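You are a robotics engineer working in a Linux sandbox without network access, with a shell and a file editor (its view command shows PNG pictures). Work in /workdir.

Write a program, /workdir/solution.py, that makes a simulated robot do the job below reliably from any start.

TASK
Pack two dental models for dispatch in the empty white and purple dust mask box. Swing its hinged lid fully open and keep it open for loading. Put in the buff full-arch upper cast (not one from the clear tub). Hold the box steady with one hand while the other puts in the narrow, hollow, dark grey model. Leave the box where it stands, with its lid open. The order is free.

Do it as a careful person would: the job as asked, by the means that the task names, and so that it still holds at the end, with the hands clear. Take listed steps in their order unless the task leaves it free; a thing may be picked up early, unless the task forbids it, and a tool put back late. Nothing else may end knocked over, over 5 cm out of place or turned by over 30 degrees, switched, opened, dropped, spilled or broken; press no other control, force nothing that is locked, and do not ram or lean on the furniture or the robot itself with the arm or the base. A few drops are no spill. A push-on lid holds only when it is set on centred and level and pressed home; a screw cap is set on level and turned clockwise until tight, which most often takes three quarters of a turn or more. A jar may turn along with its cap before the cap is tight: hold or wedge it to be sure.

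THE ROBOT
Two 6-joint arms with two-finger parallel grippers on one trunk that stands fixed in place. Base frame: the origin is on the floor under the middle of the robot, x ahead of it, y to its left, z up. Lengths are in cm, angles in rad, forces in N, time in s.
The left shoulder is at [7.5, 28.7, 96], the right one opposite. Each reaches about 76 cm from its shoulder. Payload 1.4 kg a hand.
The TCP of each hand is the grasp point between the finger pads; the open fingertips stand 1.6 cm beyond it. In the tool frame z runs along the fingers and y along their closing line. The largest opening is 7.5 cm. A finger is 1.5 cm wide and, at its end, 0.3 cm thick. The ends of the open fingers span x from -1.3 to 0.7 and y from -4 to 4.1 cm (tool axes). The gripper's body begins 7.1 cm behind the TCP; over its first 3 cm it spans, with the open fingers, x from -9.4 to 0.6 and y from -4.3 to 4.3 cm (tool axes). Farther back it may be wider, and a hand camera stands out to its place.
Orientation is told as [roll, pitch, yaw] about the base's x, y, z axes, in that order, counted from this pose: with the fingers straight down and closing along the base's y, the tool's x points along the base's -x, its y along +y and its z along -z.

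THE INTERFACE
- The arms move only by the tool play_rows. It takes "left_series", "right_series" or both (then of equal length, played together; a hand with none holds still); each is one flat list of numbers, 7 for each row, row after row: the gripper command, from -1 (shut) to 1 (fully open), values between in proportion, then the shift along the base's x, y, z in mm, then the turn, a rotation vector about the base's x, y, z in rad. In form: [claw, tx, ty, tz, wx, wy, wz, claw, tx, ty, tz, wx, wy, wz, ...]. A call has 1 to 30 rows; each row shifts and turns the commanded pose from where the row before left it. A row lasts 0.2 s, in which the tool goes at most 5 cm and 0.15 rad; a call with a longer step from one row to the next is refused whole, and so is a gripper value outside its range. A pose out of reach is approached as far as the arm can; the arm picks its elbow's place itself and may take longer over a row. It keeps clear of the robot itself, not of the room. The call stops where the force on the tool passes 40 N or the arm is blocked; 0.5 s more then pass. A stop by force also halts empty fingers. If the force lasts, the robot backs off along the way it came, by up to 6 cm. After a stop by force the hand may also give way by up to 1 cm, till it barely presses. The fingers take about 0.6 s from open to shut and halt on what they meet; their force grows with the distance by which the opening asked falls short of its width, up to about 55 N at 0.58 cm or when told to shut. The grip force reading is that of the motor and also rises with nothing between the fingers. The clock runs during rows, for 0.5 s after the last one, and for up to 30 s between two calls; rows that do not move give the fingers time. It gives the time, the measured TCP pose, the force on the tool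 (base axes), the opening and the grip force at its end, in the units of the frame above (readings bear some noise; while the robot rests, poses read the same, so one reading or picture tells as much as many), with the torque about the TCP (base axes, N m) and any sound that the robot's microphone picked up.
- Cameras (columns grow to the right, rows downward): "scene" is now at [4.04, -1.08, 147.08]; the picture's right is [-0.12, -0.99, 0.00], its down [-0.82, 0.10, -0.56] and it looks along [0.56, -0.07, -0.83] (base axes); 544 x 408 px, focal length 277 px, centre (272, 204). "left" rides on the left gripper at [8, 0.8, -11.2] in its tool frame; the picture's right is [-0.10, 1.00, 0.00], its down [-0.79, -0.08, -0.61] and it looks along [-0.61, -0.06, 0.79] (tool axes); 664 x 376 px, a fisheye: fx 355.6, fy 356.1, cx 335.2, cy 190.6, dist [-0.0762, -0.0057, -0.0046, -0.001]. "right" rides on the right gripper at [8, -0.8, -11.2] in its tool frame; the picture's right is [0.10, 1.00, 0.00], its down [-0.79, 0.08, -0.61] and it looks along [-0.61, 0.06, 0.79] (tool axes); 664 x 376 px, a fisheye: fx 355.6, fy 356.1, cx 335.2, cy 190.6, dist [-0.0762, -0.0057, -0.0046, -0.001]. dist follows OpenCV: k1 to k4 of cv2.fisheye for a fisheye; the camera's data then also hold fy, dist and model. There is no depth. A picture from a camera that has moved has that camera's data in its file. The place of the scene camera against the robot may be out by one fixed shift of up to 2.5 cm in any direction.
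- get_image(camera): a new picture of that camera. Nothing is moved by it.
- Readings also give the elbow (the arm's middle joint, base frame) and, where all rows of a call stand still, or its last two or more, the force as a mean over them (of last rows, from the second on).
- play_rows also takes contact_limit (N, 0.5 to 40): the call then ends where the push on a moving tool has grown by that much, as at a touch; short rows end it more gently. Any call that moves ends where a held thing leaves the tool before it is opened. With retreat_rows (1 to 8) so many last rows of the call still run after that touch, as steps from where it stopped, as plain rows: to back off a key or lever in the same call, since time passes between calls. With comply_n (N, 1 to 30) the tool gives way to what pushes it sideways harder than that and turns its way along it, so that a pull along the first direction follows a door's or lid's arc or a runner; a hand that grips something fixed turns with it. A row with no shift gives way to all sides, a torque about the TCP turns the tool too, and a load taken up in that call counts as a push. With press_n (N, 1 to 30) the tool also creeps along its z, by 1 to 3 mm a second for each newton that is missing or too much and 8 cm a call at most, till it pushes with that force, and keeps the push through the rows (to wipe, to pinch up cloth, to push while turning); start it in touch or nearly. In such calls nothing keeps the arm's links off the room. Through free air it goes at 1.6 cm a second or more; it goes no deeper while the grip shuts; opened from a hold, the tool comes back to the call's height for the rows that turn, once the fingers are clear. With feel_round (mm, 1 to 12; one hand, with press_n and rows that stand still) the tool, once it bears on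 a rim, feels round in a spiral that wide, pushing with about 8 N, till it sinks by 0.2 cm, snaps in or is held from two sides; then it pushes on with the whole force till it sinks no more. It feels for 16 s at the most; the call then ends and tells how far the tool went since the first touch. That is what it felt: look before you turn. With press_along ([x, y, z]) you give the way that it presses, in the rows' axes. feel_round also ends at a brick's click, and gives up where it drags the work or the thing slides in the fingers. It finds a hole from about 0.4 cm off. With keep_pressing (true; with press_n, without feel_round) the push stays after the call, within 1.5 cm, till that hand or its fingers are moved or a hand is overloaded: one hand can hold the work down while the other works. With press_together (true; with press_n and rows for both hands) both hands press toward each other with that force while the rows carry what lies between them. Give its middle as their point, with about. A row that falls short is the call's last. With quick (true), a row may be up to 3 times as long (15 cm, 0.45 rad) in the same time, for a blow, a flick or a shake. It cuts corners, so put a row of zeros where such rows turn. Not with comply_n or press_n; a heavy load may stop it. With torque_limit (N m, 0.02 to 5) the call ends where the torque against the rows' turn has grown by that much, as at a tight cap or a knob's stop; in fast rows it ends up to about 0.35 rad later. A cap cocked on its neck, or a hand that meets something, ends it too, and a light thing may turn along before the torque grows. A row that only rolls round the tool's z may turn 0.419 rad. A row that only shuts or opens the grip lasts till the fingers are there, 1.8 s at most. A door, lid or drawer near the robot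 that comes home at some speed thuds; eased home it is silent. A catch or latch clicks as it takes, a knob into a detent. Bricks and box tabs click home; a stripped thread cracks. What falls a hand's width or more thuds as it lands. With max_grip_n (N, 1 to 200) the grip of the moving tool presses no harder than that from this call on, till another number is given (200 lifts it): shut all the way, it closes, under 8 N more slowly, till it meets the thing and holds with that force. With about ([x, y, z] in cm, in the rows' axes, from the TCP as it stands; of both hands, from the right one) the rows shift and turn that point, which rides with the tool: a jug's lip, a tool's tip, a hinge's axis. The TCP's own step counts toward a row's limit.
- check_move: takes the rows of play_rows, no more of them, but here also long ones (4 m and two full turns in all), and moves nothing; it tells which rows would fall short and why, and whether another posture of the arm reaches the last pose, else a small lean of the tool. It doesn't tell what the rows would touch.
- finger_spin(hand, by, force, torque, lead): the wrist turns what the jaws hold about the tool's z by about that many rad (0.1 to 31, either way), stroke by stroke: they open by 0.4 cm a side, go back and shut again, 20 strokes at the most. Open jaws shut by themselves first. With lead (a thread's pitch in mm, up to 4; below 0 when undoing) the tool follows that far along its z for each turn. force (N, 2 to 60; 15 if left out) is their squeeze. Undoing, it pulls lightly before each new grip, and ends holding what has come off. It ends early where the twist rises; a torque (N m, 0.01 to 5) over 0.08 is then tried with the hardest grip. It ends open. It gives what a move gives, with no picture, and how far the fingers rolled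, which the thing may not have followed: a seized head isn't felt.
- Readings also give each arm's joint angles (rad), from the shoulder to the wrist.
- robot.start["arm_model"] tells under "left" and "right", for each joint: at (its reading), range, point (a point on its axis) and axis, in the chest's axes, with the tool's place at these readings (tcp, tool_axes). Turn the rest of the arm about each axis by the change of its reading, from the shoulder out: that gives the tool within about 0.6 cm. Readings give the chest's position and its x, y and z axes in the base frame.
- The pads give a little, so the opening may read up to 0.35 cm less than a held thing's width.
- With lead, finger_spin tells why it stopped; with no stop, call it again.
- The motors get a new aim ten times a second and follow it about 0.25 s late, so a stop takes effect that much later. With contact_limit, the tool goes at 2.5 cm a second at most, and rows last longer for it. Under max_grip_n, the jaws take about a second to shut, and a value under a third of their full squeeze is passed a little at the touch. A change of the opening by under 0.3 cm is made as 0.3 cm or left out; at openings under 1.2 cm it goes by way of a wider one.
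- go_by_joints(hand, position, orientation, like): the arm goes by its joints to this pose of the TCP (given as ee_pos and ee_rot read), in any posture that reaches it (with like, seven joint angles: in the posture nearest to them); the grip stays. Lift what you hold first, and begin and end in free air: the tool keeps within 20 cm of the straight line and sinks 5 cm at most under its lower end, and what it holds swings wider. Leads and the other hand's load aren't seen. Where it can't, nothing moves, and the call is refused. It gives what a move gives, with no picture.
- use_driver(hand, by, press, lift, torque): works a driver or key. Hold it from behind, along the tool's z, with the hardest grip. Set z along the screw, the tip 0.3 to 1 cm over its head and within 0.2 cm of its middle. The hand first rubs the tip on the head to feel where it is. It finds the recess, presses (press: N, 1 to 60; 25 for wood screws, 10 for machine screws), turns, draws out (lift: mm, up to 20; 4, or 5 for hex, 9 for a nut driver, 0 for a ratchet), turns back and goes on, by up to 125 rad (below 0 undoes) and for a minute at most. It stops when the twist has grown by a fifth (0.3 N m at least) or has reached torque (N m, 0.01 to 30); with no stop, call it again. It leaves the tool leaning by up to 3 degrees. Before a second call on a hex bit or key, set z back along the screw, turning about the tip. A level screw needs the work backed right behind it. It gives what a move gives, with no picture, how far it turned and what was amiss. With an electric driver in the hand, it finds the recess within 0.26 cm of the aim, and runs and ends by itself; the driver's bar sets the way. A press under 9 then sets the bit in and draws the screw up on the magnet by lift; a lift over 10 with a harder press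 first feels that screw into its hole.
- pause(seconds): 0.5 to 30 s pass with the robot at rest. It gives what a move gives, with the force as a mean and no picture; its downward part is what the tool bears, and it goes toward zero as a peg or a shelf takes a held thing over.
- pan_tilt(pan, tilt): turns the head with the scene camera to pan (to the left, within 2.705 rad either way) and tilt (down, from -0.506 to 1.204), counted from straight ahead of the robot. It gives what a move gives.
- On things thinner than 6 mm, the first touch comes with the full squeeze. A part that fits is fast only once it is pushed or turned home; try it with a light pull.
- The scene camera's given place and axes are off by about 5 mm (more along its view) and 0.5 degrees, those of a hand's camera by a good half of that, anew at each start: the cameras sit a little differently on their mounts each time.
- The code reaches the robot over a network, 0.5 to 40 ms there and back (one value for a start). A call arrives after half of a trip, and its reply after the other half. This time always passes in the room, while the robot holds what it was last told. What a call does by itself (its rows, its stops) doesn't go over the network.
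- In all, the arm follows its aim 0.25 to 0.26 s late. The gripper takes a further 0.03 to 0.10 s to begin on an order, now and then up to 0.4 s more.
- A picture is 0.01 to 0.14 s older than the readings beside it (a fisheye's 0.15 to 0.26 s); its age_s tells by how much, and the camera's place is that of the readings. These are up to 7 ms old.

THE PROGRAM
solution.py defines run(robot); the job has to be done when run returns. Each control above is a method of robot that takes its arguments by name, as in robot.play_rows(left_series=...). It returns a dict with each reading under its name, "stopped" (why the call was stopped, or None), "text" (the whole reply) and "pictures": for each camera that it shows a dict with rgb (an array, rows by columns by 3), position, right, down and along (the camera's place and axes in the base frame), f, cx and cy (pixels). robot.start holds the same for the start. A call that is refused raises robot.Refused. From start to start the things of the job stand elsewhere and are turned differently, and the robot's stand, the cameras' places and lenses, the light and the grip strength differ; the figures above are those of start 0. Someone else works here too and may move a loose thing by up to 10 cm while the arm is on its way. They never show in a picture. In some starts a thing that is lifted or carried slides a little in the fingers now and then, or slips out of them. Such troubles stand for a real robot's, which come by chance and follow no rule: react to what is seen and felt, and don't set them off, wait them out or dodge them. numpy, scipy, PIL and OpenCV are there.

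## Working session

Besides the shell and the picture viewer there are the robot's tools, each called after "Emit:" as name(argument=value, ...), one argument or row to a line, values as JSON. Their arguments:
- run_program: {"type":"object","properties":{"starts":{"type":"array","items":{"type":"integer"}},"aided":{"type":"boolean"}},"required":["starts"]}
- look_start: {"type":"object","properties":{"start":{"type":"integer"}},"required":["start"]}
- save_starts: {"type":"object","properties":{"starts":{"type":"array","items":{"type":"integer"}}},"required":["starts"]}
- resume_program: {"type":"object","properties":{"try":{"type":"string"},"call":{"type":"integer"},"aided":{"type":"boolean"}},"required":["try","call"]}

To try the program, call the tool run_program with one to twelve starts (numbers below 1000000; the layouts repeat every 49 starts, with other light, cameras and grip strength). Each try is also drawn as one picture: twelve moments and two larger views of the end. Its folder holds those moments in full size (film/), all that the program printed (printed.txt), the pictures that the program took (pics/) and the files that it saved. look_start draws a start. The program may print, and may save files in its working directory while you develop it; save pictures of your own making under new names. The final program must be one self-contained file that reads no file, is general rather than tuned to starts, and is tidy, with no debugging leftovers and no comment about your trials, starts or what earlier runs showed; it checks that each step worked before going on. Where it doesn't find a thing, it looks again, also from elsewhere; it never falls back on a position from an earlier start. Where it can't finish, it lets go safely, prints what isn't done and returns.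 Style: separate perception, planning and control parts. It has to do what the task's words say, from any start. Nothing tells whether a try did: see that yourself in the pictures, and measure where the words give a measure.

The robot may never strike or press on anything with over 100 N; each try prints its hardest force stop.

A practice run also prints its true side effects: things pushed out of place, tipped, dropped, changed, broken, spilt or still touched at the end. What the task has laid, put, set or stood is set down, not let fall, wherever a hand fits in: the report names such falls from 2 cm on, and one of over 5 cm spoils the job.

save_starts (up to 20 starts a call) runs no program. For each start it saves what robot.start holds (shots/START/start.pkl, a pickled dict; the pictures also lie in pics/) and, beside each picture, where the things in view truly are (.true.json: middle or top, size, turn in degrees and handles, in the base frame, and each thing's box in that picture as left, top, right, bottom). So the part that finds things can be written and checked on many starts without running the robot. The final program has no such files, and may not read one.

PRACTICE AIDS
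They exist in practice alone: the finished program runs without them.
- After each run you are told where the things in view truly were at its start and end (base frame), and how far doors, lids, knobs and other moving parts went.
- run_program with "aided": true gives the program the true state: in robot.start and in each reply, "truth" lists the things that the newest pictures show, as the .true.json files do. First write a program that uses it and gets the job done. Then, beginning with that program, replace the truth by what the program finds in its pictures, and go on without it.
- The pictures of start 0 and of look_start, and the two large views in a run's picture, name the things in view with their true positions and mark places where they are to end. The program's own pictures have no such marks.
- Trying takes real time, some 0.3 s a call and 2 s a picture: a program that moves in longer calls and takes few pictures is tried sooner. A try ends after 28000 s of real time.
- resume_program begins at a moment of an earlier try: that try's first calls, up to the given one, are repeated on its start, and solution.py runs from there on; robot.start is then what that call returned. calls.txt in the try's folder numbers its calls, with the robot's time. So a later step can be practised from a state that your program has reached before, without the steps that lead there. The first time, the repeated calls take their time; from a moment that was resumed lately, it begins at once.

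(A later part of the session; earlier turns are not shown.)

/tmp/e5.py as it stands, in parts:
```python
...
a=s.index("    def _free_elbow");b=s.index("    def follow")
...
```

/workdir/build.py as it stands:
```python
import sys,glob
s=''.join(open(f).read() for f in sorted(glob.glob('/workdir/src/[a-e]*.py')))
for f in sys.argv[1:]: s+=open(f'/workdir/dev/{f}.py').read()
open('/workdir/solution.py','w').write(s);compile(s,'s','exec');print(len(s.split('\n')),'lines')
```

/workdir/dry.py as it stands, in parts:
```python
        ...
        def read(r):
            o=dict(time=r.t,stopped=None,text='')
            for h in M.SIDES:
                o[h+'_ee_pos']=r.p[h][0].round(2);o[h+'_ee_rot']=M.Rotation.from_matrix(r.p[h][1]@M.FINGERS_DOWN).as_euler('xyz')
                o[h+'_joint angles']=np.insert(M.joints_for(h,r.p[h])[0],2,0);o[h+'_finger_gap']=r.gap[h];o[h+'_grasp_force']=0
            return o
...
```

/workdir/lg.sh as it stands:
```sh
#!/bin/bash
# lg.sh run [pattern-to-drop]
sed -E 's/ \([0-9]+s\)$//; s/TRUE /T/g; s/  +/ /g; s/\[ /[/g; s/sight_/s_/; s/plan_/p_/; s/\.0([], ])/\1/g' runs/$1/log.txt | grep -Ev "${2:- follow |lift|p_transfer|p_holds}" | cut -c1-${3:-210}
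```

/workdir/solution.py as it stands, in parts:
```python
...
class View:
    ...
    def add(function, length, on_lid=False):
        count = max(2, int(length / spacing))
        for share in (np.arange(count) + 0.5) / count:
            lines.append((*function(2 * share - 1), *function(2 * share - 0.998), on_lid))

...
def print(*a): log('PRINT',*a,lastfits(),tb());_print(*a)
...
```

View /workdir/runs/040_start134/film.png

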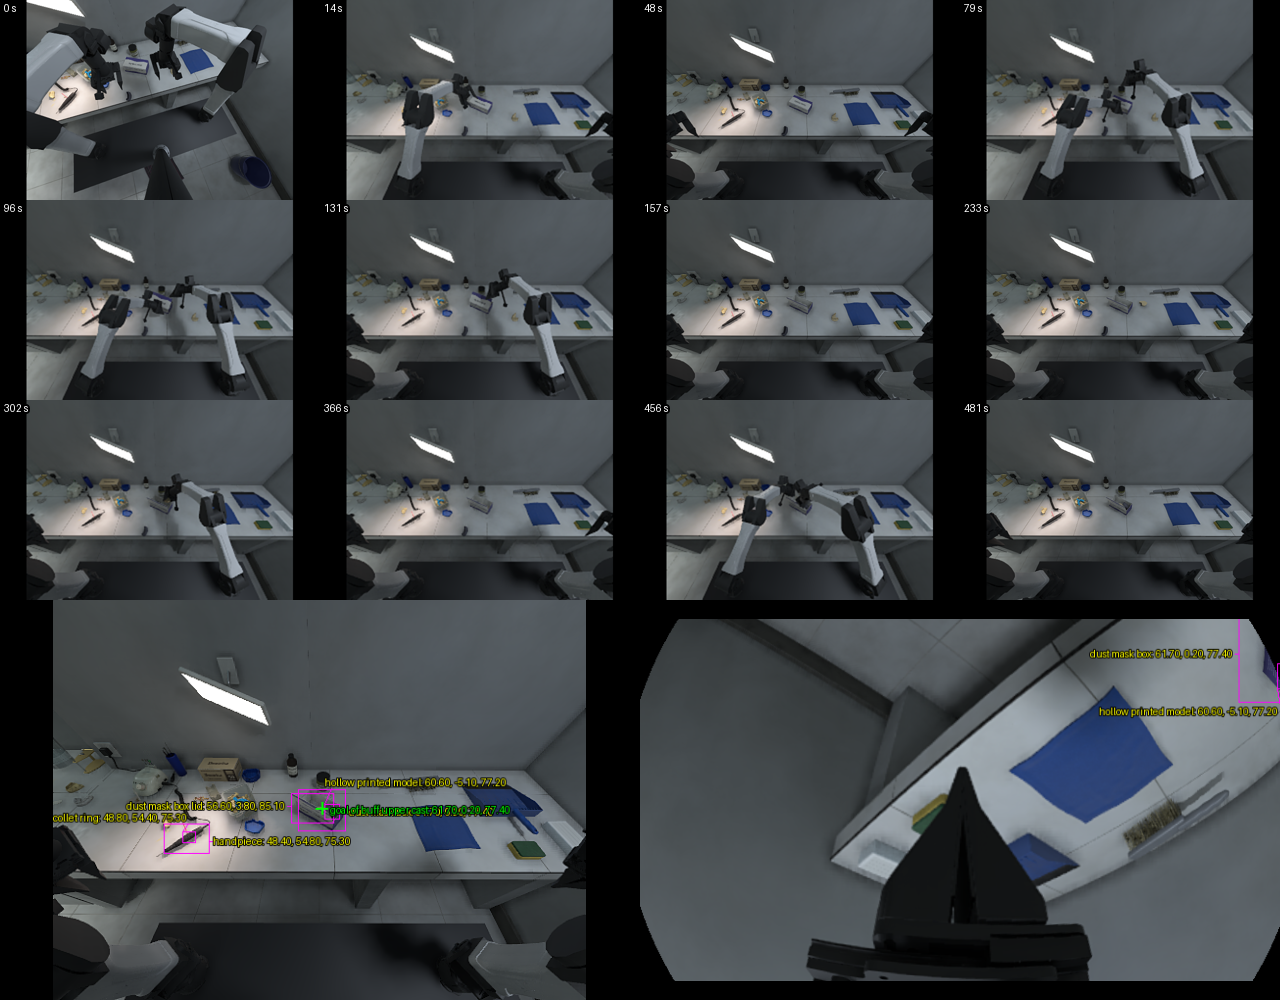

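View /workdir/runs/040_start150/film.png

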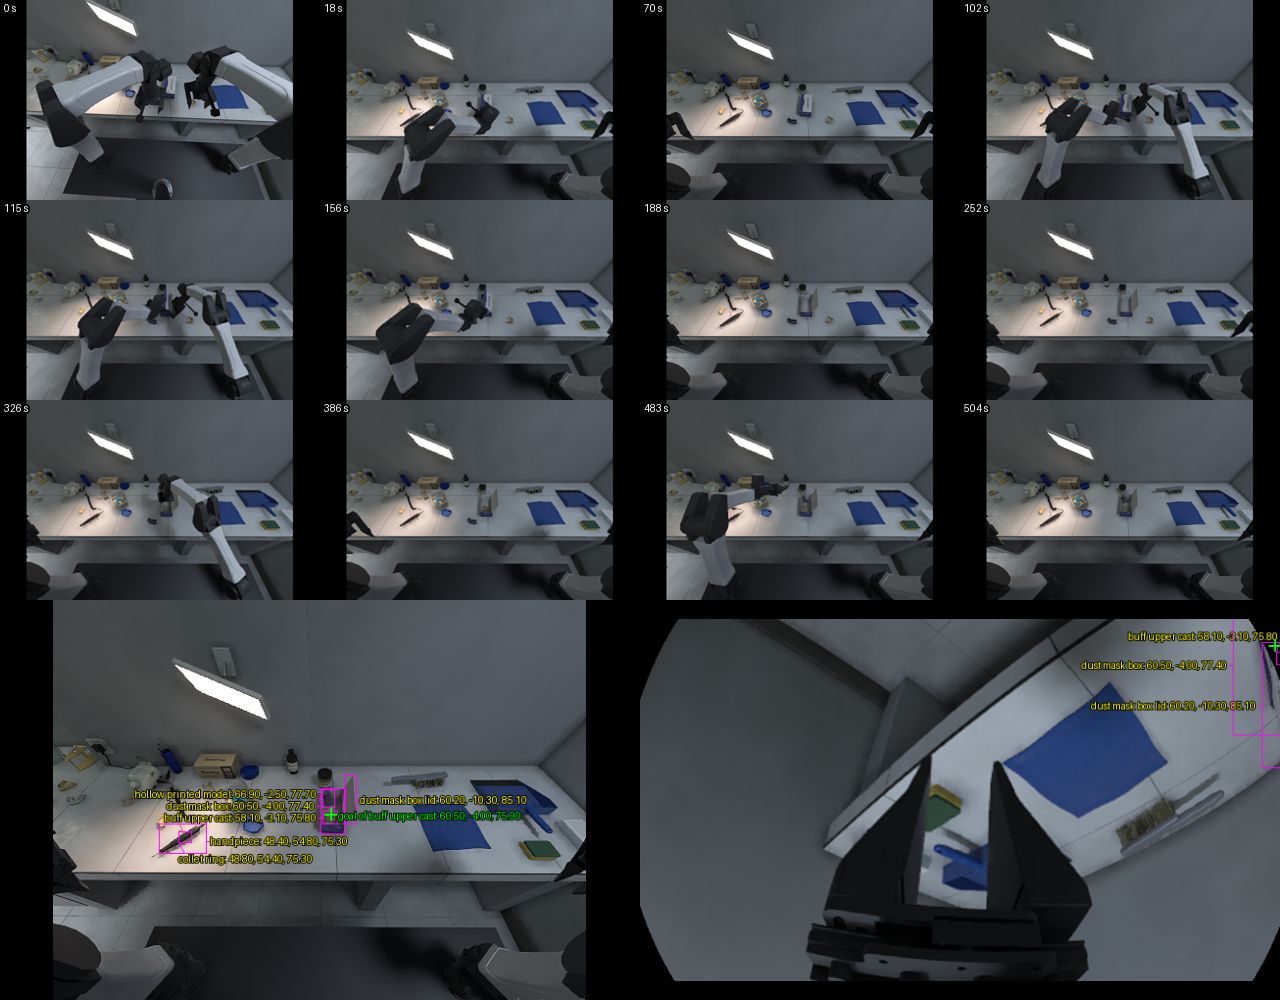

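```bash
cd /workdir; ./lg.sh 040_start134 'lift|follow|shots|p_transfer|p_holds' 200 | tail -32; echo; ./lg.sh 040_start150 'lift|follow|shots|p_holds' 200 | tail -18
```

```text
[59] PRINT Setback: stopped in row 10 (right hand): the held thing left the tool; the commanded pose is now the measured one <49 0.73 l110> <0 0.00 l110> T[62.2, -0.3] 60 t0 lid 110.0
[61] set_gap r gap 0 F 0.1
[64] survey #17 box 62.2 -0.6 61 lid 110 T[62.2, -0.3] 60 t0 lid 110 <238 0.72 l109> <235 0.72 l108> d[38.1 11.1 75.3] 80 up1 b[64.5 -21.5 76.4] 42 up-0.3 | T[64.6, -21.1, 75.3] 20 t176 T[38.1, 11.7, 
[64] p_roles dark model r 7.6 press 5.1
[64] p_roles buff cast r 2.5 
[67] s_thing #18 r True [63.8 -21.2 75.4] 20 up-1 T[64.6, -21.1, 75.3] 20 t176
[69] s_closely #19 r True [64.6 -21.3 75.3] 20 up-1 T[64.6, -21.1, 75.3] 20 t176
[74] descend r [-0. 0. 0.1] [0. -0. 0.2] [0.1 -0. 0.2] [-0. -0. -0.3] [0.1 -0.1 0.3]
[77] set_gap r gap 5.44 F 33.7
[81] s_box #22 r box 62.2 -0.6 61 lid 110 T[62.2, -0.3] 60 t0 lid 110 [-0.1 -1.3 2.4 -1.6 0.2 1.4] d[-0.15 0.11 -0.06] <145 0.84 l111> <125 0.72 l110>
[87] descend r [0.2 0. 0.4] [-0.2 -0. -0.2] [0.3 0.1 0.1] [0.1 0.1 0.5] [-0.2 -0.1 -0.3] [0.1 0. 0. ]
[91] set_gap r gap 0 F 14.9
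[93] s_in_box #25 r True [60.9 -1.4 75.4] -13 up-1 T[60.5, -1.3, 75.7] -17 t176 T[62.2, -0.3] 60 t0 lid 110 <174 0.77 l110>
[95] s_in_box #26 r True [60.1 -1.1 75.8] -3 up-0.6 T[60.5, -1.3, 75.7] -17 t176 T[62.2, -0.3] 60 t0 lid 110 <211 0.88 l109>
[97] survey #27 box 62.2 -0.6 61 lid 110 T[62.2, -0.3] 60 t0 lid 110 <238 0.72 l109> <237 0.72 l108> d[38.4 11.2 75.3] 75 up1 b[60.1 -1.1 75.8] -3 up-0.6 | T[60.5, -1.3, 75.7] -17 t176 T[38.1, 11.7, 7
[97] p_roles dark model r 8.4 pinch 3.6
[100] s_thing #28 r True [38.2 11.3 75.3] 72 up1 T[38.1, 11.7, 75.4] 71 t0
[103] s_closely #29 r True [38.4 10.8 75.5] 71 up1 T[38.1, 11.7, 75.4] 71 t0
[108] descend r [-0.1 0.1 -0.1] [0.1 0.1 0.5] [-0.1 -0. -0. ] [-0.1 -0.2 -0.2] [0.2 0.1 0.2]
[111] set_gap r gap 3.06 F 15.7
[115] s_box #32 l box 62.2 -0.6 61 lid 110 T[62.2, -0.3] 60 t0 lid 110 [1.1 -0.1 0.5 -0.7 3.1 -0.5] d[0. 0.16 -0.06] <93 0.76 l109> <50 0.90 l110>
[119] descend l [-0.1 0. -0.3] [0. 0. 0.1] [0.1 0. 0.1] [-0. -0. -0.2]
[121] set_gap l gap 0.27 F 8.6
[123] steady T[61.7, 0.2] 55 t4 lid 110.0
[124] NOTE ['right hand out of reach, approached as far as the arm can: row 4 (row 4: the arm would meet the other arm; short by 0.5 cm and 0 rad)'] None
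[127] s_box #36 r box 62.2 0 57 lid 110 T[61.7, 0.2] 55 t4 lid 110 [-0.1 -1.1 2.2 -1.4 0.4 1.9] d[-0.07 -0.06 -0.14] <167 0.64 l110> <71 0.45 l107>
[133] descend r [-0. 0. -0.3] [0.2 -0.1 -0. ] [-0.2 0. -0.2] [-0.2 0.1 -0.3] [-0. 0. 0.] [0.2 0.1 0.6]
[137] set_gap r gap 0 F 6.2
[139] s_in_box #39 r True [60.7 -4.9 75.4] -29 up0.8 T[60.7, -5.1, 77.9] -27 t48 T[61.8, 0.3] 55 t3 lid 110 <55 0.46 l109>
[143] s_in_box #40 r True [60.7 -4.9 75.4] -29 up0.8 T[60.6, -5.1, 77.2] -25 t50 T[61.7, 0.2] 55 t0 lid 110 <139 0.64 l111>
[147] survey #41 box 61.7 0 56 lid 110 T[61.7, 0.2] 55 t0 lid 110 <223 0.68 l106> <223 0.68 l109> b[59.6 -0.3 75.8] -8 up-0.6 d[60.2 -4.9 75.4] -30 up0.8 | T[60.1, -0.3, 75.7] -23 t176 T[60.6, -5.1, 7
[147] END 480.7

[88] s_thing #25 l True [45.6 6.9 75.3] -23 up1 T[46.3, 7.2, 75.4] -23 t0
[88] p_transfer l dark model 8.89 fall 3.8 at [-6.3 -1.4 5.2] 16 up-0.3
[91] s_closely #26 l True [45.7 7.1 75.4] -24 up1 T[46.3, 7.2, 75.4] -23 t0
[96] descend l [-0. -0. 0.1] [0.1 0.1 0.1] [0. -0. -0.] [-0.1 -0. -0.1] [0. -0. -0.]
[99] set_gap l gap 3.14 F 16.4
[103] s_box #29 r box 60.2 -4.7 177 lid 110 T[60.3, -4.4] 177 t0 lid 109.9 [0.3 -0.2 0.5 0.2 1.6 -4. ] d[-0.04 -0.15 -0.25] <197 0.79 l110> <143 0.89 l109>
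[107] descend r [-0. 0.1 0.1] [-0. -0.1 0. ] [-0. 0.1 0.1] [-0.2 -0.1 -0.2]
[109] set_gap r gap 0.27 F 9.7
[111] steady T[60.5, -4.1] 177 t0 lid 109.9
[114] s_box #32 l box 60.2 -4.8 177 lid 110 T[60.5, -4] 177 t0 lid 110 [0.8 -0.2 0.2 -0.4 0.7 -6.4] d[0.04 0.16 -0.5 ] <57 0.82 l110>
[120] descend l [-0.2 0.2 -0.4] [0. -0.1 0.1] [-0.1 -0.1 -0.1] [-0.1 0. 0. ] [0.1 -0. 0.2] [-0.1 0. -0.2]
[124] set_gap l gap 0 F 28.0
[126] s_in_box #35 l False T[66.9, -2.5, 77.7] -165 t104 T[60.5, -4] 177 t0 lid 110 <63 0.94 l109>
[130] s_in_box #36 l False T[66.9, -2.5, 77.7] -165 t104 T[60.5, -4] 177 t0 lid 110 <60 0.73 l110>
[133] survey #37 box 60.4 -4.4 177 lid 110 T[60.5, -4] 177 t0 lid 110 <193 0.83 l107> <194 0.82 l109> b[58.5 -3.6 75.3] 178 up1 | T[58.1, -3.1, 75.8] 175 t0 T[66.9, -2.5, 77.7] -165 t104
[135] s_in_box #38 l True [70. -2.2 77.5] 100 up0.3 T[66.9, -2.5, 77.7] -165 t104 T[60.5, -4] 177 t0 lid 110 <157 0.85 l111>
[137] survey #39 box 60.4 -4.4 178 lid 110 T[60.5, -4] 177 t0 lid 110 <194 0.83 l110> <190 0.81 l108> b[58.6 -3.6 75.3] 178 up1 d[70. -2.2 77.5] 100 up0.3 | T[58.1, -3.1, 75.8] 175 t0 T[66.9, -2.5, 77
[137] END 504.1
```

```bash
cd /workdir && for r in 59 158; do ./lg.sh 040_start$r 'lift|shots|p_transfer|p_holds|s_thing|s_closely|lid_angle|p_stroke' 150 | tail -n +5| cut -c1-150; echo; done | head -100; ./lg.sh 040_start154 'lift|shots|p_holds' 220 | grep -B7 -A4 "fell short"
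```

```text
[21] follow l [-0.04 -0.08 -0.03] r [0.07 0.09 0.2 ]
[22] follow l [-0.01 0.1 0.05] r [0.22 -0.03 0.26]
[23] follow l [0.04 0.1 0.09] r [0.08 0.06 0.2 ]
[24] follow l [0.07 0.19 0.04] r [0.18 0.04 0.18]
[25] follow l [-0.08 0.07 -0.08] r [0.31 -0.13 0.29]
[26] follow l [0.12 0.41 0.06] r [0.32 -0.3 0.18]
[27] follow l [0.11 0.73 -0.03] r [0.34 -0.59 0.15]
[28] follow l [0.18 1.01 0.04] r [0.49 -0.83 0.33]
[28] bear_on l -1.8 [0.18 1.01 0.04] r -1.8 [0.49 -0.83 0.33]
[29] follow l [0.34 0.79 -0.09] r [0.5 -0.56 0.02]
[33] survey #8 box 68.5 1.4 93 lid 30 T[68.3, 1.3] 92 t0 lid 28.7 <231 0.99 l30> <230 0.99 l38> b[49.4 -6.5 75.3] 0 up1 d[49. 11.3 75.3] 139 up1 | T[4
[36] s_box #10 l box 68.5 1.4 93 lid 29 T[68.3, 1.3] 92 t0 lid 28.7 [0.2 0.6 -0.3 0.5 1.6 0.2] d[0.02 0.18 -0.15] <289 0.90 l30> <288 0.89 l29>
[44] survey #11 box 67.9 1.2 96 lid 110 T[67.7, 1.2] 96 t0 lid 108.4 <240 0.85 l109> <236 0.84 l108> b[49.4 -6.7 75.3] 0 up1 d[48.9 11.2 75.3] 134 up1
[44] p_roles dark model l 10.2 press 5.0
[44] p_roles buff cast l 13.1 
[51] PRINT Setback: the buff cast has been moved <149 0.74 l109> <71 0.70 l108> T[67.7, 1.2] 96 t0 lid 108.4
[54] survey #15 box 67.9 1.2 96 lid 108 T[67.7, 1.2] 96 t0 lid 108.4 <235 0.84 l108> <235 0.83 l109> b[57.9 -10.2 75.3] 9 up1 d[48.9 11.2 75.3] 134 up
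[57] s_box #17 r box 67.9 1.2 96 lid 107 T[67.7, 1.2] 96 t0 lid 108.4 [0.5 -1.1 1.7 -1.8 1.1 -1.7] d[0.03 0.1 0.14] <230 0.80 l107> <229 0.80 l107>
[64] survey #18 box 67.8 1.2 96 lid 110 T[67.7, 1.2] 96 t0 lid 109.9 <230 0.88 l110> <229 0.87 l109> b[57.8 -10.2 75.3] 11 up1 d[48.9 11.2 75.3] 135 u
[64] p_roles dark model l 9.9 press 5.0
[64] p_roles buff cast l 15.4 
[74] descend l [-0.1 0.2 -0.1] [0. -0. 0.2] [0. -0. -0.] [-0.1 0.1 -0.1] [0.1 -0.1 0. ]
[77] set_gap l gap 5.1 F 34.2
[82] s_box #23 l box 67.8 1.2 96 lid 110 T[67.7, 1.2] 96 t0 lid 109.9 [-0.2 0.9 -1. 0.9 0.7 -0.7] d[0.11 -0.03 0.42] <172 0.77 l111> <143 0.91 l109>
[83] NOTE ['stopped in row 3 (left hand): the held thing left the tool; the commanded pose is now the measured one'] stopped in row 3 (left hand): the
[83] descend l 
[83] PRINT Setback: stopped in row 3 (left hand): the held thing left the tool; the commanded pose is now the measured one T[66.8, 1.3] 100 t0 lid 105
[85] set_gap l gap 0 F 11.1
[90] survey #26 box 66.9 1.3 99 lid 105 T[66.8, 1.3] 100 t0 lid 105.9 <241 0.87 l104> <237 0.85 l105> d[49. 11.2 75.3] 132 up1 | T[66.4, 5.6, 76.6] -1
[93] s_box #28 r box 66.9 1.3 99 lid 104 T[66.8, 1.3] 100 t0 lid 105.9 [0.4 -1.1 1.7 -1.7 1.1 -1.6] d[0.02 -0.03 0.06] <247 0.78 l104> <246 0.78 l104>
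[100] survey #29 box 66.5 1.1 98 lid 110 T[66.4, 1.1] 97 t0 lid 110 <239 0.90 l110> <234 0.89 l109> d[49.1 11.4 75.3] 135 up1 | T[66.2, 5.4, 76.6] -12
[103] s_in_box #30 l True [66.2 5.7 76.3] -116 up-0 T[66.2, 5.4, 76.6] -122 t96 T[66.4, 1.1] 97 t0 lid 110 <72 0.79 l111>
[106] survey #31 box 66.5 1.1 97 lid 110 T[66.4, 1.1] 97 t0 lid 110 <235 0.89 l110> <232 0.88 l109> d[49.1 11.4 75.3] 135 up1 b[66.2 5.7 76.3] -116 up
[106] p_roles dark model l 7.2 pinch 3.0
[117] descend l [0. -0.2 0.2] [-0.2 0. -0. ] [0. -0. 0.] [0. 0. -0.1] [-0.1 0. -0.1]
[120] set_gap l gap 3.13 F 15.9
[124] s_box #36 r box 66.5 1.1 97 lid 110 T[66.4, 1.1] 97 t0 lid 110 [0.7 -1. 2. -1.7 1.4 -2.2] d[-0.18 0.12 -0.3 ] <180 0.75 l110> <115 0.78 l110>
[128] descend r [-0.2 -0.1 -0.4] [0.2 0. 0.5] [-0.3 0. -0.1] [0. 0. 0.]
[130] set_gap r gap 0.27 F 9.4
[132] steady T[65.8, 0.8] 102 t4 lid 110.0
[137] s_box #40 l box 66.5 0.7 98 lid 110 T[65.8, 0.8] 102 t4 lid 110 [-0.4 1. -0.9 1.1 0.7 -0.3] d[0.14 0.33 0.12] <181 0.83 l109> <31 0.53 l110>
[143] descend l [-0.1 0.1 -0.3] [-0.1 0.1 0.1] [-0.2 -0. 0. ] [-0.1 0.2 -0. ] [0.1 -0. 0.1] [0.1 -0. 0.4]
[147] set_gap l gap 0 F 24.7
[149] s_in_box #43 l False T[66.8, -0.7, 76] -180 t117 T[65.9, 0.7] 102 t2 lid 110 <44 0.53 l110>
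[153] s_in_box #44 l True [67.2 -0.8 75.2] 170 up-0.5 T[66.7, -0.7, 75.7] 176 t119 T[65.9, 0.8] 102 t0 lid 110 <94 0.59 l112>
[156] survey #45 box 66.1 0.8 102 lid 110 T[65.9, 0.8] 102 t0 lid 110 <261 0.87 l110> <254 0.86 l109> b[65.4 5.3 76.3] -111 up-0 d[66.9 -0.7 75.2] 174
[156] END 574.0

[24] follow l [-0.03 0.06 0.13] r [0.11 0.07 0.08]
[25] follow l [-0.02 -0.16 0.18] r [0.05 0.1 0.04]
[26] follow l [-0.01 0.01 0. ] r [0.02 0.14 -0.04]
[27] follow l [-0.04 0.19 -0.07] r [0.16 -0.24 0.05]
[28] follow l [0.12 0.46 -0.03] r [0.22 -0.46 -0.06]
[29] follow l [0.27 0.83 0.04] r [0.23 -0.66 0.12]
[30] follow l [0.33 1.16 -0.08] r [0.31 -0.9 -0.03]
[30] bear_on l -1.5 [0.33 1.16 -0.08] r -1.5 [0.31 -0.9 -0.03]
[31] follow l [0.2 0.11 0.21] r [0.37 -0.03 0.35]
[37] survey #8 box 67.7 9.4 78 lid 6 T[67.9, 9.1] 77 t0 lid 6.2 <290 0.95 l6> <288 0.95 l8> b[45.7 -14. 75.3] 106 up1 d[48.3 23.1 75.3] 171 up1 | T[46
[37] p_crack 5.70 ang 41 [9.2 -1.8] b12 [-9.2 -1.5] b12
[39] follow l [0.47 -0.45 1. ]
[41] s_box #10 l box 67.7 9.4 78 lid 7 T[67.9, 9.1] 77 t0 lid 6.2 [-0.8 0.7 -0.2 0. -0.8 -0.5] d[-0.05 0.76 -0.57] <277 0.92 l7> <139 0.58 l1>
[44] s_box #11 r box 67.7 9.4 78 lid 5 T[67.9, 9.1] 77 t0 lid 6.2 [0.4 0.4 -0.3 0.2 0.8 1.5] d[-0.14 0.21 0.05] <192 0.83 l5>
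[48] follow l [-0.29 0.12 -0.45] r [0.03 0. 0.07]
[49] follow l [-0.23 0.24 -0.45] r [0.04 0.06 -0.1 ]
[50] follow l [-0.18 0.33 -0.47] r [0.02 0.09 -0.04]
[51] follow l [-0.2 0.3 -0.4] r [0.08 -0. 0.12]
[52] follow l [-0.17 0.64 -0.48] r [0.17 -0.19 -0.03]
[53] follow l [-0.06 0.95 -0.54] r [0.21 -0.52 -0.05]
[54] follow l [0.03 1.22 -0.72] r [0.22 -0.82 -0.1 ]
[55] follow r [0.19 -1.07 -0.14]
[55] bear_on l -1.5 [0.06 1.22 -0.59] r -1.8 [0.19 -1.07 -0.14]
[56] follow l [0.2 1.17 -0.37] r [-0.13 -0.77 -0.62]
[61] survey #12 box 68.2 9.5 77 lid 40 T[68.4, 9.1] 76 t0 lid 39.7 <278 0.95 l40> <277 0.93 l35> b[45.6 -14.2 75.3] 121 up1 d[48.5 23.1 75.3] 169 up1 
[65] s_box #14 r box 68.2 9.5 77 lid 40 T[68.4, 9.1] 76 t0 lid 39.7 [0.2 0.6 -0.5 0.6 1.1 2.1] d[0.11 -0.08 -0.1 ] <303 0.91 l41> <302 0.91 l40>
[73] survey #15 box 67.4 9.6 73 lid 106 T[67.7, 9.2] 72 t0 lid 106.1 <270 0.82 l107> <265 0.81 l107> b[45.9 -14. 75.3] 106 up1 d[48.4 22.9 75.3] 171 u
[76] s_box #17 l box 67.4 9.6 73 lid 105 T[67.7, 9.2] 72 t0 lid 106.1 [-0.1 -1. 1. -0.7 0. 2. ] d[-0.26 -0.52 0.89] <256 0.80 l104> <229 0.72 l104>
[83] survey #18 box 67.4 9.6 73 lid 110 T[67.7, 9.2] 72 t0 lid 109.8 <256 0.81 l109> <253 0.80 l110> b[45.6 -14.2 75.3] 124 up1 d[48.4 23.1 75.3] 172 
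[83] p_roles dark model l 12.9 press 5.0
[83] p_roles buff cast r 12 
[93] descend r [-0.2 -0. -0.1] [0. -0. -0.] [0.1 0. 0.2] [-0.2 -0.1 -0.1] [0.1 -0.1 -0.1]
[96] set_gap r gap 5.42 F 34.2
[100] s_box #23 r box 67.4 9.6 73 lid 110 T[67.7, 9.2] 72 t0 lid 109.8 [0.3 0.7 -0.6 1. 0.9 2.1] d[-0.04 0.01 -0.13] <88 0.87 l110> <77 0.89 l110>
[103] NOTE ['stopped in row 3 (right hand): the held thing left the tool; the commanded pose is now the measured one'] stopped in row 3 (right hand): 
[103] descend r [-0.1 0.2 -0.7] [0.1 0. -0.3]
[103] PRINT Setback: stopped in row 3 (right hand): the held thing left the tool; the commanded pose is now the measured one T[67.7, 9.3] 72 t0 lid 10
[105] set_gap r gap 0 F 46.1
[111] survey #26 box 67.3 9.7 73 lid 110 T[67.7, 9.3] 72 t0 lid 109.8 <253 0.80 l109> <252 0.80 l110> d[48.4 22.9 75.3] 167 up1 | T[66, 7.3, 75.8] 106
[114] s_in_box #27 l True [65.9 7.8 75.3] 107 up1 T[66, 7.3, 75.8] 106 t0 T[67.7, 9.3] 72 t0 lid 109.8 <51 0.56 l109>
[117] survey #28 box 67.4 9.6 73 lid 110 T[67.7, 9.3] 72 t0 lid 109.8 <256 0.80 l109> <253 0.81 l110> d[48.5 23.2 75.3] 170 up1 b[65.9 7.8 75.3] 107 u
[117] p_roles dark model l 13 press 5.0
[128] descend l [0. 0. 0.3] [0.1 -0.1 0.2] [0. 0.2 -0. ] [-0. 0. -0.1] [-0.1 -0. -0.1]
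[131] set_gap l gap 3.04 F 16.8
[135] s_box #33 r box 67.4 9.6 73 lid 110 T[67.7, 9.3] 72 t0 lid 109.8 [0.4 0.6 -0.8 1. 1.2 2. ] d[0.01 0. 0.03] <149 0.68 l108> <116 0.84 l109>
[138] descend r [0.1 0. 0.3] [-0.2 0.1 -0. ] [-0. -0.1 -0.2]
[142] bear_on r -0.6 [0.38 0.07 0.83]
[142] steady T[67.7, 9.3] 72 t0 lid 109.8
[144] follow l [-0. 0.17 -1.22]
[145] s_box #34 l box 67.6 9.8 71 lid 110 T[67.7, 9.3] 72 t0 lid 109.8 [-0.2 -0.4 1.3 -0.8 0.3 1.5] d[-0.25 -0.06 -0.76] <75 0.75 l109>
[146] follow l [0.26 -0.09 1.05]
[152] descend l [0.3 -0.1 1.1] [-0. 0. -0.2] [0. -0.1 0.2] [-0.3 0. -0.6] [0.1 -0. 0.2] [0.3 0. 0.8] [-0.2 0.1 -0.2]
[61] p_transfer r dark model 48.26 fall 1.3 at [-1.8 0.8 2.7] -93 up0.9
[61] p_roles dark model l 2.9 pinch 0.1
[61] p_transfer r buff cast 1.05 fall 1.6 at [5. -2.3 3. ] 180 up0.0
[61] p_roles buff cast r 1 
[62] p_path r cost 2.4
[63] NOTE ["right hand out of reach, approached as far as the arm can: row 14 (row 14: the arm can't take that pose from this posture; short by 1 cm and 0.07 rad)"] None
[64] NOTE ["right hand out of reach, approached as far as the arm can: row 3 (row 3: the arm would meet the robot's body; short by 0.5 cm and 0.017 rad)"] None
[65] PRINT Setback: an arm fell short of its aim T[55.3, -1.2] -107 t0 lid 110.0
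[67] survey #18 box 55.7 -1.4 -106 lid 110 T[55.3, -1.2] -107 t0 lid 110 <208 0.76 l111> <192 0.79 l61> d[66.9 15.6 75.3] 141 up1 b[46.5 -29.1 76.4] -22 up-0.3 | T[46.9, -28.9, 75.4] 160 t0 T[66.6, 15.6, 75.4] 144 t0
[67] p_transfer l dark model 3.44 fall 1.3 at [-4.2 1.5 2.8] 88 up0.9
[67] p_transfer l dark model 3.56 fall 1.2 at [-3.6 1.4 2.7] 85 up0.9
[67] p_transfer r dark model 49.14 fall 1.3 at [-0.6 1.1 2.7] -96 up0.9
```

```bash
cd /workdir && grep -c "left the tool" runs/0{29,30,39,40}_*/printed.txt | sed 's/runs\///; s/\/printed.txt//; s/_start/\//' | sort -t/ -k2 -n | tr '\n' ' '
```

```text
030/49:1 039/49:0 039/59:3 040/59:1 029/61:0 029/62:0 029/63:0 030/68:1 030/71:0 039/71:1 030/73:0 029/77:2 029/78:0 029/79:0 029/80:0 029/81:0 029/82:0 029/83:0 030/84:0 030/85:0 030/86:0 030/87:0 030/88:0 029/99:0 039/103:0 040/103:0 029/108:0 030/108:0 030/109:0 030/110:0 039/115:2 040/115:1 039/117:0 039/122:1 039/134:2 040/134:1 040/149:0 040/150:0 040/151:0 040/153:0 040/154:1 040/155:0 040/156:1 039/158:1 040/158:1 039/159:0 
```

```bash
cd /workdir && python build.py && python - <<'EOF'
import ast,re,collections
s=open('solution.py').read();t=ast.parse(s)
uses=collections.Counter()
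for n in ast.walk(t):
    if isinstance(n,ast.Name) and isinstance(n.ctx,ast.Load): uses[n.id]+=1
    if isinstance(n,ast.Attribute) and isinstance(n.ctx,ast.Load): uses[n.attr]+=1
defs=set()
for n in ast.walk(t):
    if isinstance(n,(ast.FunctionDef,ast.ClassDef)): defs.add(n.name)
    if isinstance(n,ast.Name) and isinstance(n.ctx,ast.Store): defs.add(n.id)
    if isinstance(n,ast.Attribute) and isinstance(n.ctx,ast.Store): defs.add(n.attr)
    if isinstance(n,ast.alias): defs.add(n.asname or n.name)
print('unused',sorted(d for d in defs if not uses[d]))
for f in ast.walk(t):
    if isinstance(f,ast.FunctionDef):
        L={n.id for n in ast.walk(f) if isinstance(n,ast.Name) and isinstance(n.ctx,ast.Load)}
        St={n.id for n in ast.walk(f) if isinstance(n,ast.Name) and isinstance(n.ctx,ast.Store)}|{a.arg for a in f.args.args}
        u=St-L-{'_','self','cls'}
        if u: print(f.name,u)
print('longest',max(map(len,s.split('\n'))),sum(len(l)>125 for l in s.split('\n')))
print(re.findall(r'.*\b(?:open\(|pickle|truth|trial run|start \d|debug|TODO|print\().*',s))
EOF
cat src/a_geom.py
```

```text
2342 lines
unused ['_', '__call__', 'repeated']
longest 137 17
['                print("Setback:", setback)', '            print("Not done:", part)']
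"""Pack two dental models into the dust mask box.

The lid lies flush on the box, so both hands squeeze its edges and lift it ajar; a fingertip then
swings it to its stop. The cast is set down inside, and the dark model follows while the other
hand holds the box by pinching a wall or, where there is no room for that, by pressing on its rim.

Parts: geometry, perception, planning, control, and the job that joins them.
Lengths are in cm and angles in rad. A pose is a pair (position, rotation matrix).
"""
from dataclasses import dataclass, replace
from functools import cached_property, lru_cache, partial

import cv2
import numpy as np
from scipy import ndimage
from scipy.linalg import block_diag
from scipy.spatial import ConvexHull
from scipy.spatial.transform import Rotation

# =====================================================================================
# Geometry: the arms, the hand and the things of the job
# =====================================================================================

SIDES = ("left", "right")
OTHER = {"left": "right", "right": "left"}
JOINT_SIGN = {"left": -1.0, "right": 1.0}
SHOULDER = {"left": np.array([6.0, 30.0, 96.0]), "right": np.array([6.0, -30.0, 96.0])}
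SHOULDER_OFFSET, UPPER_ARM, FOREARM, WRIST_LINK = 2.0, 26.4, 25.225, 7.4
FOREARM_CRANK, FOREARM_BEND = 6.0, 1.811
WRIST_IN_TOOL = np.array([-4.4, 0.0, -16.63])
JOINT_LOW = np.array([-2.583, -1.536, 0.035, -1.536, 0.035, -2.059])
JOINT_HIGH = np.array([3.019, 2.059, 3.054, 1.536, 3.107, 2.059])
STRAIGHT_ELBOW, BARELY_BENT_ELBOW, WELL_BENT_ELBOW = FOREARM_BEND - np.pi / 2, 0.46, 0.58
FINGERS_DOWN = np.diag([-1.0, 1.0, -1.0])
TRUNK_FRONT, TRUNK_HALF_WIDTH, TRUNK_TOP = 15.5, 42.0, 108.0
FULL_GAP = 7.5
TIP = np.array([-0.4, 0.0, 1.65])
LENS = np.array([8.0, 0.0, -11.2])
LENS_TILT = 0.657
UP = np.array([0.0, 0.0, 1.0])

# Sections through one finger: tool z, least and greatest tool x, thickness.
FINGER = np.array([[1.65, -1.1, 0.3, 0.35], [0.0, -2.6, 0.4, 0.7], [-2.0, -4.4, 0.55, 1.15],
                   [-4.0, -6.7, 0.7, 2.0], [-5.5, -9.6, 0.8, 2.7], [-7.2, -9.8, 0.9, 2.8]])

BENCH_Z = 74.0
HALF_LENGTH, HALF_WIDTH, RIM, CARD = 9.25, 4.6, 6.8, 0.13
LID_DEPTH = 2 * HALF_WIDTH
LID_STOP = np.radians(110)


def unit(v):
    v = np.asarray(v, float)
    return v / np.maximum(np.linalg.norm(v, axis=-1, keepdims=True), 1e-9)


def rotation(vector):
    """Matrices for rotation vectors of any leading shape."""
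    vector = np.asarray(vector, float)
    return Rotation.from_rotvec(vector.reshape(-1, 3)).as_matrix().reshape(vector.shape + (3,))


def turn_between(first_axes, second_axes):
    return Rotation.from_matrix(second_axes @ transposed(first_axes)).as_rotvec()


def about(axis, angle):
    """Matrices that turn by the given angles about coordinate axis 0, 1 or 2."""
    angle = np.asarray(angle, float)
    matrix = np.zeros(angle.shape + (3, 3))
    i, j = (axis + 1) % 3, (axis + 2) % 3
    matrix[..., axis, axis] = 1
    matrix[..., i, i] = matrix[..., j, j] = np.cos(angle)
    matrix[..., j, i] = np.sin(angle)
    matrix[..., i, j] = -np.sin(angle)
    return matrix


def turned(matrix, vector):
    return (matrix @ np.asarray(vector, float)[..., None])[..., 0]


def transposed(matrix):
    return np.swapaxes(matrix, -1, -2)


def compose(outer, inner):
    return outer[0] + turned(outer[1], inner[0]), outer[1] @ inner[1]


def inverse(pose):
    back = transposed(pose[1])
    return -turned(back, pose[0]), back


def carried(pose, points):
    """Points given in the frame of a pose (or of many poses), seen from outside it."""
    return points @ transposed(pose[1]).astype(points.dtype) + pose[0][..., None, :].astype(points.dtype)


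def tip_of(pose):
    return pose[0] + turned(pose[1], TIP)


def wrapped(angle):
    return (angle + np.pi) % (2 * np.pi) - np.pi


def tool_axes(heading, lean, sway, roll):
    """Tool axes that lean outward along a heading, sway to its side and roll about the fingers."""
    return about(2, heading) @ about(1, -np.asarray(lean)) @ about(0, sway) @ FINGERS_DOWN @ about(2, roll)


def joints_for(side, pose):
    """Joint angles for tool poses, or as near as the arm gets, and how many cm it could still stretch."""
    position, axes = pose
    sign = JOINT_SIGN[side]
    wrist = position + axes @ WRIST_IN_TOOL - SHOULDER[side]
    heading = np.arctan2(wrist[..., 1], wrist[..., 0])
    cos, sin = np.cos(heading)[..., None], np.sin(heading)[..., None]
    outward = axes[..., 0, :] * cos + axes[..., 1, :] * sin
    across = axes[..., 1, :] * cos - axes[..., 0, :] * sin
    pitch = np.arctan2(axes[..., 2, 2], outward[..., 2])
    out = np.hypot(wrist[..., 0], wrist[..., 1]) - SHOULDER_OFFSET - WRIST_LINK * np.cos(pitch)
    up = wrist[..., 2] - WRIST_LINK * np.sin(pitch)
    spare, slope = UPPER_ARM + FOREARM - np.hypot(out, up), np.arctan2(up, out)
    span = UPPER_ARM + FOREARM - np.maximum(spare, 0.2)
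    excess = UPPER_ARM ** 2 - FOREARM ** 2
    at_shoulder = np.arccos(np.clip((span ** 2 + excess) / (2 * UPPER_ARM * span), -1, 1))
    at_wrist = np.arccos(np.clip((span ** 2 - excess) / (2 * FOREARM * span), -1, 1))
    lift = np.pi / 2 - slope - at_shoulder
    elbow = FOREARM_BEND - lift - slope + at_wrist
    joints = np.stack([sign * heading, lift, elbow, np.pi / 2 - lift - elbow - pitch,
                       np.pi / 2 - sign * np.arcsin(np.clip(across[..., 2], -1, 1)),
                       sign * np.arctan2(across[..., 0], across[..., 1])], -1)
    return joints, spare


def posture(side, pose):
    return joints_for(side, pose)[0]


def bent(joints, least):
    """Postures with the elbow bent at least so far, and the hand just a little nearer to the shoulder."""
    return joints + np.maximum(least - joints[..., 2], 0)[..., None] * [0.0, -0.49, 1.0, -0.51, 0.0, 0.0]


def arm_chain(side, joints):
    """The tool pose at these joint angles, and the points and directions along the arm."""
    q = np.moveaxis(np.asarray(joints, float), -1, 0)
    sign = JOINT_SIGN[side]
    plane = about(2, sign * q[0])
    outward, across = plane[..., 0], plane[..., 1]

    def rising(angle):
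        return outward * np.cos(angle)[..., None] + UP * np.sin(angle)[..., None]

    pitch = np.pi / 2 - q[1] - q[2] - q[3]
    elbow = SHOULDER[side] + SHOULDER_OFFSET * outward + UPPER_ARM * rising(np.pi / 2 - q[1])
    knuckle = elbow + FOREARM * rising(FOREARM_BEND - q[1] - q[2])
    wrist = knuckle + WRIST_LINK * rising(pitch)
    axes = tool_axes(sign * q[0], pitch + np.pi / 2, -sign * (q[4] - np.pi / 2), sign * q[5])
    links = dict(shoulder=SHOULDER[side], elbow=elbow, crank=elbow + FOREARM_CRANK * rising(np.pi - q[1] - q[2]),
                 knuckle=knuckle, wrist=wrist, across=across, back=rising(pitch + np.pi / 2))
    return (wrist - axes @ WRIST_IN_TOOL, axes), links


def pose_at(side, joints):
    return arm_chain(side, joints)[0]


def jacobian(side, joints):
    """How the TCP shifts and turns with each joint."""
    (place, axes), (places, turns) = pose_at(side, joints), pose_at(side, joints + 1e-4 * np.eye(6))
    return 1e4 * np.hstack([places - place, turn_between(axes, turns)]).T


ARM_RADII = np.array([4.2, 4.2, 4.4, 4.4] + [4.2] * 7)


def arm_balls(link):
    """Centres of the balls (of ARM_RADII) that cover the wrist motors, the forearm and the elbow."""
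    wrist, knuckle, elbow = link["wrist"], link["knuckle"], link["elbow"]
    return np.stack([wrist + 4 * link["back"], wrist + 7.5 * link["back"],
                     knuckle + 3.5 * link["across"], knuckle - 3.5 * link["across"],
                     (wrist + knuckle) / 2 + 2 * link["back"]]
                    + [knuckle + share * (link["crank"] - knuckle) for share in (0.25, 0.5, 0.75, 1.0)]
                    + [elbow, elbow + (link["shoulder"] - elbow) / 4], -2)


def finger_section(z):
    return [np.interp(-z, -FINGER[:, 0], FINGER[:, k]) for k in (1, 2, 3)]


def outline(low, high, z, spacing):
    """Points round a rectangle in a plane of constant z, corners included."""
    xs, ys = (np.linspace(a, b, int(np.ceil((b - a) / spacing)) + 1) for a, b in zip(low, high))
    return [(x, y, z) for x in xs for y in ys if x in xs[[0, -1]] or y in ys[[0, -1]]]


@dataclass(frozen=True)
class Cloud:
    """Balls in the frame of a tool or thing; those of no radius are points on its surface."""
    centres: np.ndarray
    radii: np.ndarray

    @staticmethod
    def of(balls):
        balls = np.array(balls, np.float32)
        return Cloud(balls[:, :3], balls[:, 3])

    def joined(self, points):
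        return Cloud(np.vstack([self.centres, np.float32(points)]), np.pad(self.radii, (0, len(points))))


@lru_cache(maxsize=None)
def hand_cloud(gap, spacing=0.9):
    """The hand's surface, padded more the farther it lies from the fingertips."""
    points = []
    for z in np.linspace(FINGER[0, 0], FINGER[-2, 0], int(7.2 / spacing) + 1):
        low, high, thick = finger_section(z)
        step = spacing * (1.0 if z > -2 else 1.5)
        if gap < 0.5:
            points += outline((low, -thick - gap / 2), (high, thick + gap / 2), z, step)
        else:
            finger = outline((low, gap / 2), (high, gap / 2 + thick), z, step)
            points += finger + [(x, -y, z) for x, y, z in finger]
    for z in (-7.2, -9.4):
        points += outline((-9.5, -4.4), (0.7, 4.4), z, 1.7 * spacing)
    balls = [(*point, 0.04 * max(-point[2], 0)) for point in points]
    balls += [(x, 0, -8.6, 1.8) for x in (-7.5, -4.4, -1.3)] + [(-8, 0, -10.5, 2.6)]
    balls += [(-4.4, 0, z, 3.8) for z in (-11, -13.5, -16, -18.5)]
    balls += [(x, 0, -13, 1.4) for x in np.arange(-1, 7, 1.5)]
    balls += [(8.3, y, -12.5, 2.3) for y in (-0.8, 0.8)]
    return Cloud.of(balls)


@lru_cache(maxsize=None)
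def hand_bulk(gap):
    """A few large balls that cover the hand."""
    finger = [(-0.8, 0.6, 1.3), (-1.7, -1.8, 2.3), (-1.4, -4.6, 2.5), (-5, -4.8, 2.8)]
    return Cloud.of([(x, sign * (gap / 2 + 0.3), z, radius) for x, z, radius in finger for sign in (-1, 1)]
                    + [(x, y, -8, 3.1) for x in (-7.4, -1.6) for y in (-2.2, 2.2)]
                    + [(-4.4, 0, -12.5, 3.6), (-4.4, 0, -17, 3.6), (2.5, 0, -13, 1.8), (5.5, 0, -13, 1.8),
                       (8.3, 0, -12.5, 2.7)])


def arm_bulk(side, joints, gap):
    """The centres and radii of large balls round an arm and its hand."""
    pose, link = arm_chain(side, joints)
    hand = hand_bulk(gap)
    return np.concatenate([carried(pose, hand.centres), arm_balls(link)], -2), np.concatenate([hand.radii, ARM_RADII])


def coordinates(pose, points):
    """The x, y and z of points carried by many poses, each as an array of poses by points."""
    position, axes = pose
    moved = (np.float32(axes).reshape(-1, 3) @ np.float32(points).T).reshape(len(position), 3, -1)
    moved += np.float32(position)[..., None]
    return moved[:, 0], moved[:, 1], moved[:, 2]


def corner_distance(*beyond):
    """Signed distance to a solid, from how far a point lies beyond each of its perpendicular faces."""
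    return np.sqrt(sum(np.maximum(part, 0) ** 2 for part in beyond)) + np.minimum(np.maximum.reduce(beyond), 0)


class Field:
    """Signed distances to a solid, kept on a grid that leaves room all round it."""

    def __init__(self, solid, corner, step):
        outside, inside = (ndimage.distance_transform_edt(part) for part in (~solid, solid))
        self.values = np.float32(step * np.where(solid, 0.5 - inside, outside - 0.5))
        self.corner, self.step = corner, step

    def __call__(self, *point):
        cells = (np.clip((value - float(low)) / self.step + 0.5, 0, count - 1).astype(np.intp)
                 for value, low, count in zip(point, self.corner, self.values.shape))
        return self.values[tuple(cells)]


class Shape:
    """A dental model as outlines stacked on one another, with the pairs of places where it can be gripped.

    Its frame lies in its middle, with z up as it usually stands.
    """
    MIDDLE = 1.3

    def __init__(self, name, levels, outlines, grips, gap):
        self.name, self.gap = name, gap
        outlines = np.array(outlines, float)
        heights = np.broadcast_to(np.array(levels)[:, None, None], outlines.shape[:2] + (1,))
        self.corners = np.concatenate([outlines, heights - self.MIDDLE], -1)
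        halves = (self.corners + np.roll(self.corners, 1, axis=1)) / 2
        self.skin = np.concatenate([self.corners, halves]).reshape(-1, 3)
        self.grips = np.array(grips, float) - [0, 0, self.MIDDLE]
        self.field = self._field()
        self.rests = self._rests()

    def _field(self, step=0.2, reach=7.0):
        count = int(2 * reach / step) + 1
        solid = np.zeros((count,) * 3, np.uint8)
        levels = self.corners[:, 0, 2]
        for layer, z in zip(solid, np.linspace(-reach, reach, count)):
            if levels[0] - step / 2 <= z <= levels[-1] + step / 2:
                ring = np.apply_along_axis(lambda values: np.interp(z, levels, values), 0, self.corners[..., :2])
                cv2.fillPoly(layer, [np.round((ring + reach) / step).astype(np.int32)], 1)
        return Field(solid.T > 0, [-reach] * 3, step)

    def _rests(self):
        """The ways it can lie on a level top, as poses over that top; the usual one comes first."""
        faces = ConvexHull(self.skin).equations
        downs = []
        for face in faces[np.argsort(-faces[:, 3])]:
            if (-face[3] * faces[:, :3] @ face[:3] + faces[:, 3]).max() < 0.03:
                if all(face[:3] @ down < 0.9 for down in downs + [-UP]):
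                    downs.append(face[:3])
        turns = [Rotation.align_vectors([-UP], [down])[0].as_matrix() for down in [-UP] + downs]
        return [(-UP * (self.skin @ turn[2]).min(), turn) for turn in turns]


CAST = Shape("buff cast", (0, 1.5, 2.7), [
    [(-1.0, 2.9), (0.7, 2.4), (1.7, 1.6), (2.6, 0.1), (3.0, -1.8), (2.75, -3.0), (2.2, -2.8),
     (1.4, -1.6), (0.2, -1.7), (-1.0, -2.4), (-1.8, -2.1), (-2.8, -0.8), (-2.6, 0.6), (-2.0, 1.8)],
    [(-0.6, 2.2), (0.7, 2.1), (1.7, 1.55), (2.5, 0.2), (3.1, -1.4), (3.0, -2.85), (2.2, -2.9),
     (1.5, -1.7), (0.1, -1.4), (-1.1, -2.0), (-2.0, -1.9), (-2.6, -1.3), (-2.3, 0.2), (-1.6, 1.6)],
    [(-0.4, 1.5), (0.4, 1.2), (1.4, 0.7), (2.15, 0.0), (2.7, -1.6), (3.1, -2.9), (2.65, -3.0),
     (2.2, -1.1), (0.4, 0.0), (-1.2, -1.1), (-1.8, -1.5), (-2.0, -1.4), (-1.6, 0.1), (-1.0, 1.2)]],
    grips=[[(-2.7, -0.9, 1.3), (2.5, 0.3, 1.3)], [(-2.3, -1.55, 1.3), (2.1, 1.0, 1.3)],
           [(-1.8, -2.1, 1.3), (1.6, 1.65, 1.3)], [(0.0, 0.6, 0.0), (0.0, 0.6, 2.7)]], gap=FULL_GAP)

MODEL = Shape("dark model", (0, 1.2, 2.85), [
    [(-0.55, 3.35), (1.05, 3.25), (0.9, 1.4), (0.85, 0.6), (0.9, -0.45),
     (1.4, -3.2), (0.1, -3.5), (-1.0, -1.3), (-1.4, 0.6), (-1.1, 2.5)],
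    [(-1.0, 3.7), (1.35, 3.6), (1.1, 1.9), (1.0, 0.9), (1.2, -0.4),
     (1.8, -3.1), (0.0, -3.3), (-1.2, -1.2), (-1.5, 0.6), (-1.3, 2.6)],
    [(0.1, 4.0), (1.6, 3.2), (0.8, 2.05), (0.95, 0.6), (1.4, -0.6),
     (2.1, -2.6), (0.8, -3.1), (0.1, -1.7), (-0.6, 0.3), (-0.9, 2.7)]],
    grips=[[(-1.45, 0.4, 1.35), (1.05, 0.7, 1.35)], [(-1.3, 2.5, 1.35), (1.15, 2.45, 1.35)],
           [(-0.7, -2.05, 1.35), (1.5, -1.4, 1.35)], [(0.0, 0.5, 0.0), (0.0, 0.5, 2.85)]], gap=5.0)


@dataclass(frozen=True)
class Box:
    """The box on the bench. Its frame: x along it, y from the lid's free edge to the hinge, z up."""
    x: float
    y: float
    yaw: float
    lid: float = 0.0

    @property
    def pose(self):
        return np.array([self.x, self.y, BENCH_Z]), about(2, self.yaw)

    @property
    def middle(self):
        return np.array([self.x, self.y, BENCH_Z + RIM / 2])


def lid_pose(angle):
    """The lid in the box's frame. Its own y runs from -LID_DEPTH to the hinge, its z out of its top."""
    angle = np.asarray(angle, float)
    return np.broadcast_to([0.0, HALF_WIDTH, RIM], angle.shape + (3,)), about(0, -angle)


def walls_distance(x, y, z):
    """Distance to the box's walls, in the box's frame."""
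    ring = corner_distance(np.abs(x) - (HALF_LENGTH - CARD / 2), np.abs(y) - (HALF_WIDTH - CARD / 2))
    return corner_distance(np.abs(ring) - CARD / 2, z - RIM)


def lid_distance(x, y, z):
    """Distance to the lid, in the lid's frame."""
    return corner_distance(np.abs(x) - HALF_LENGTH, np.abs(y + HALF_WIDTH) - HALF_WIDTH, np.abs(z - CARD / 2) - CARD / 2)
```

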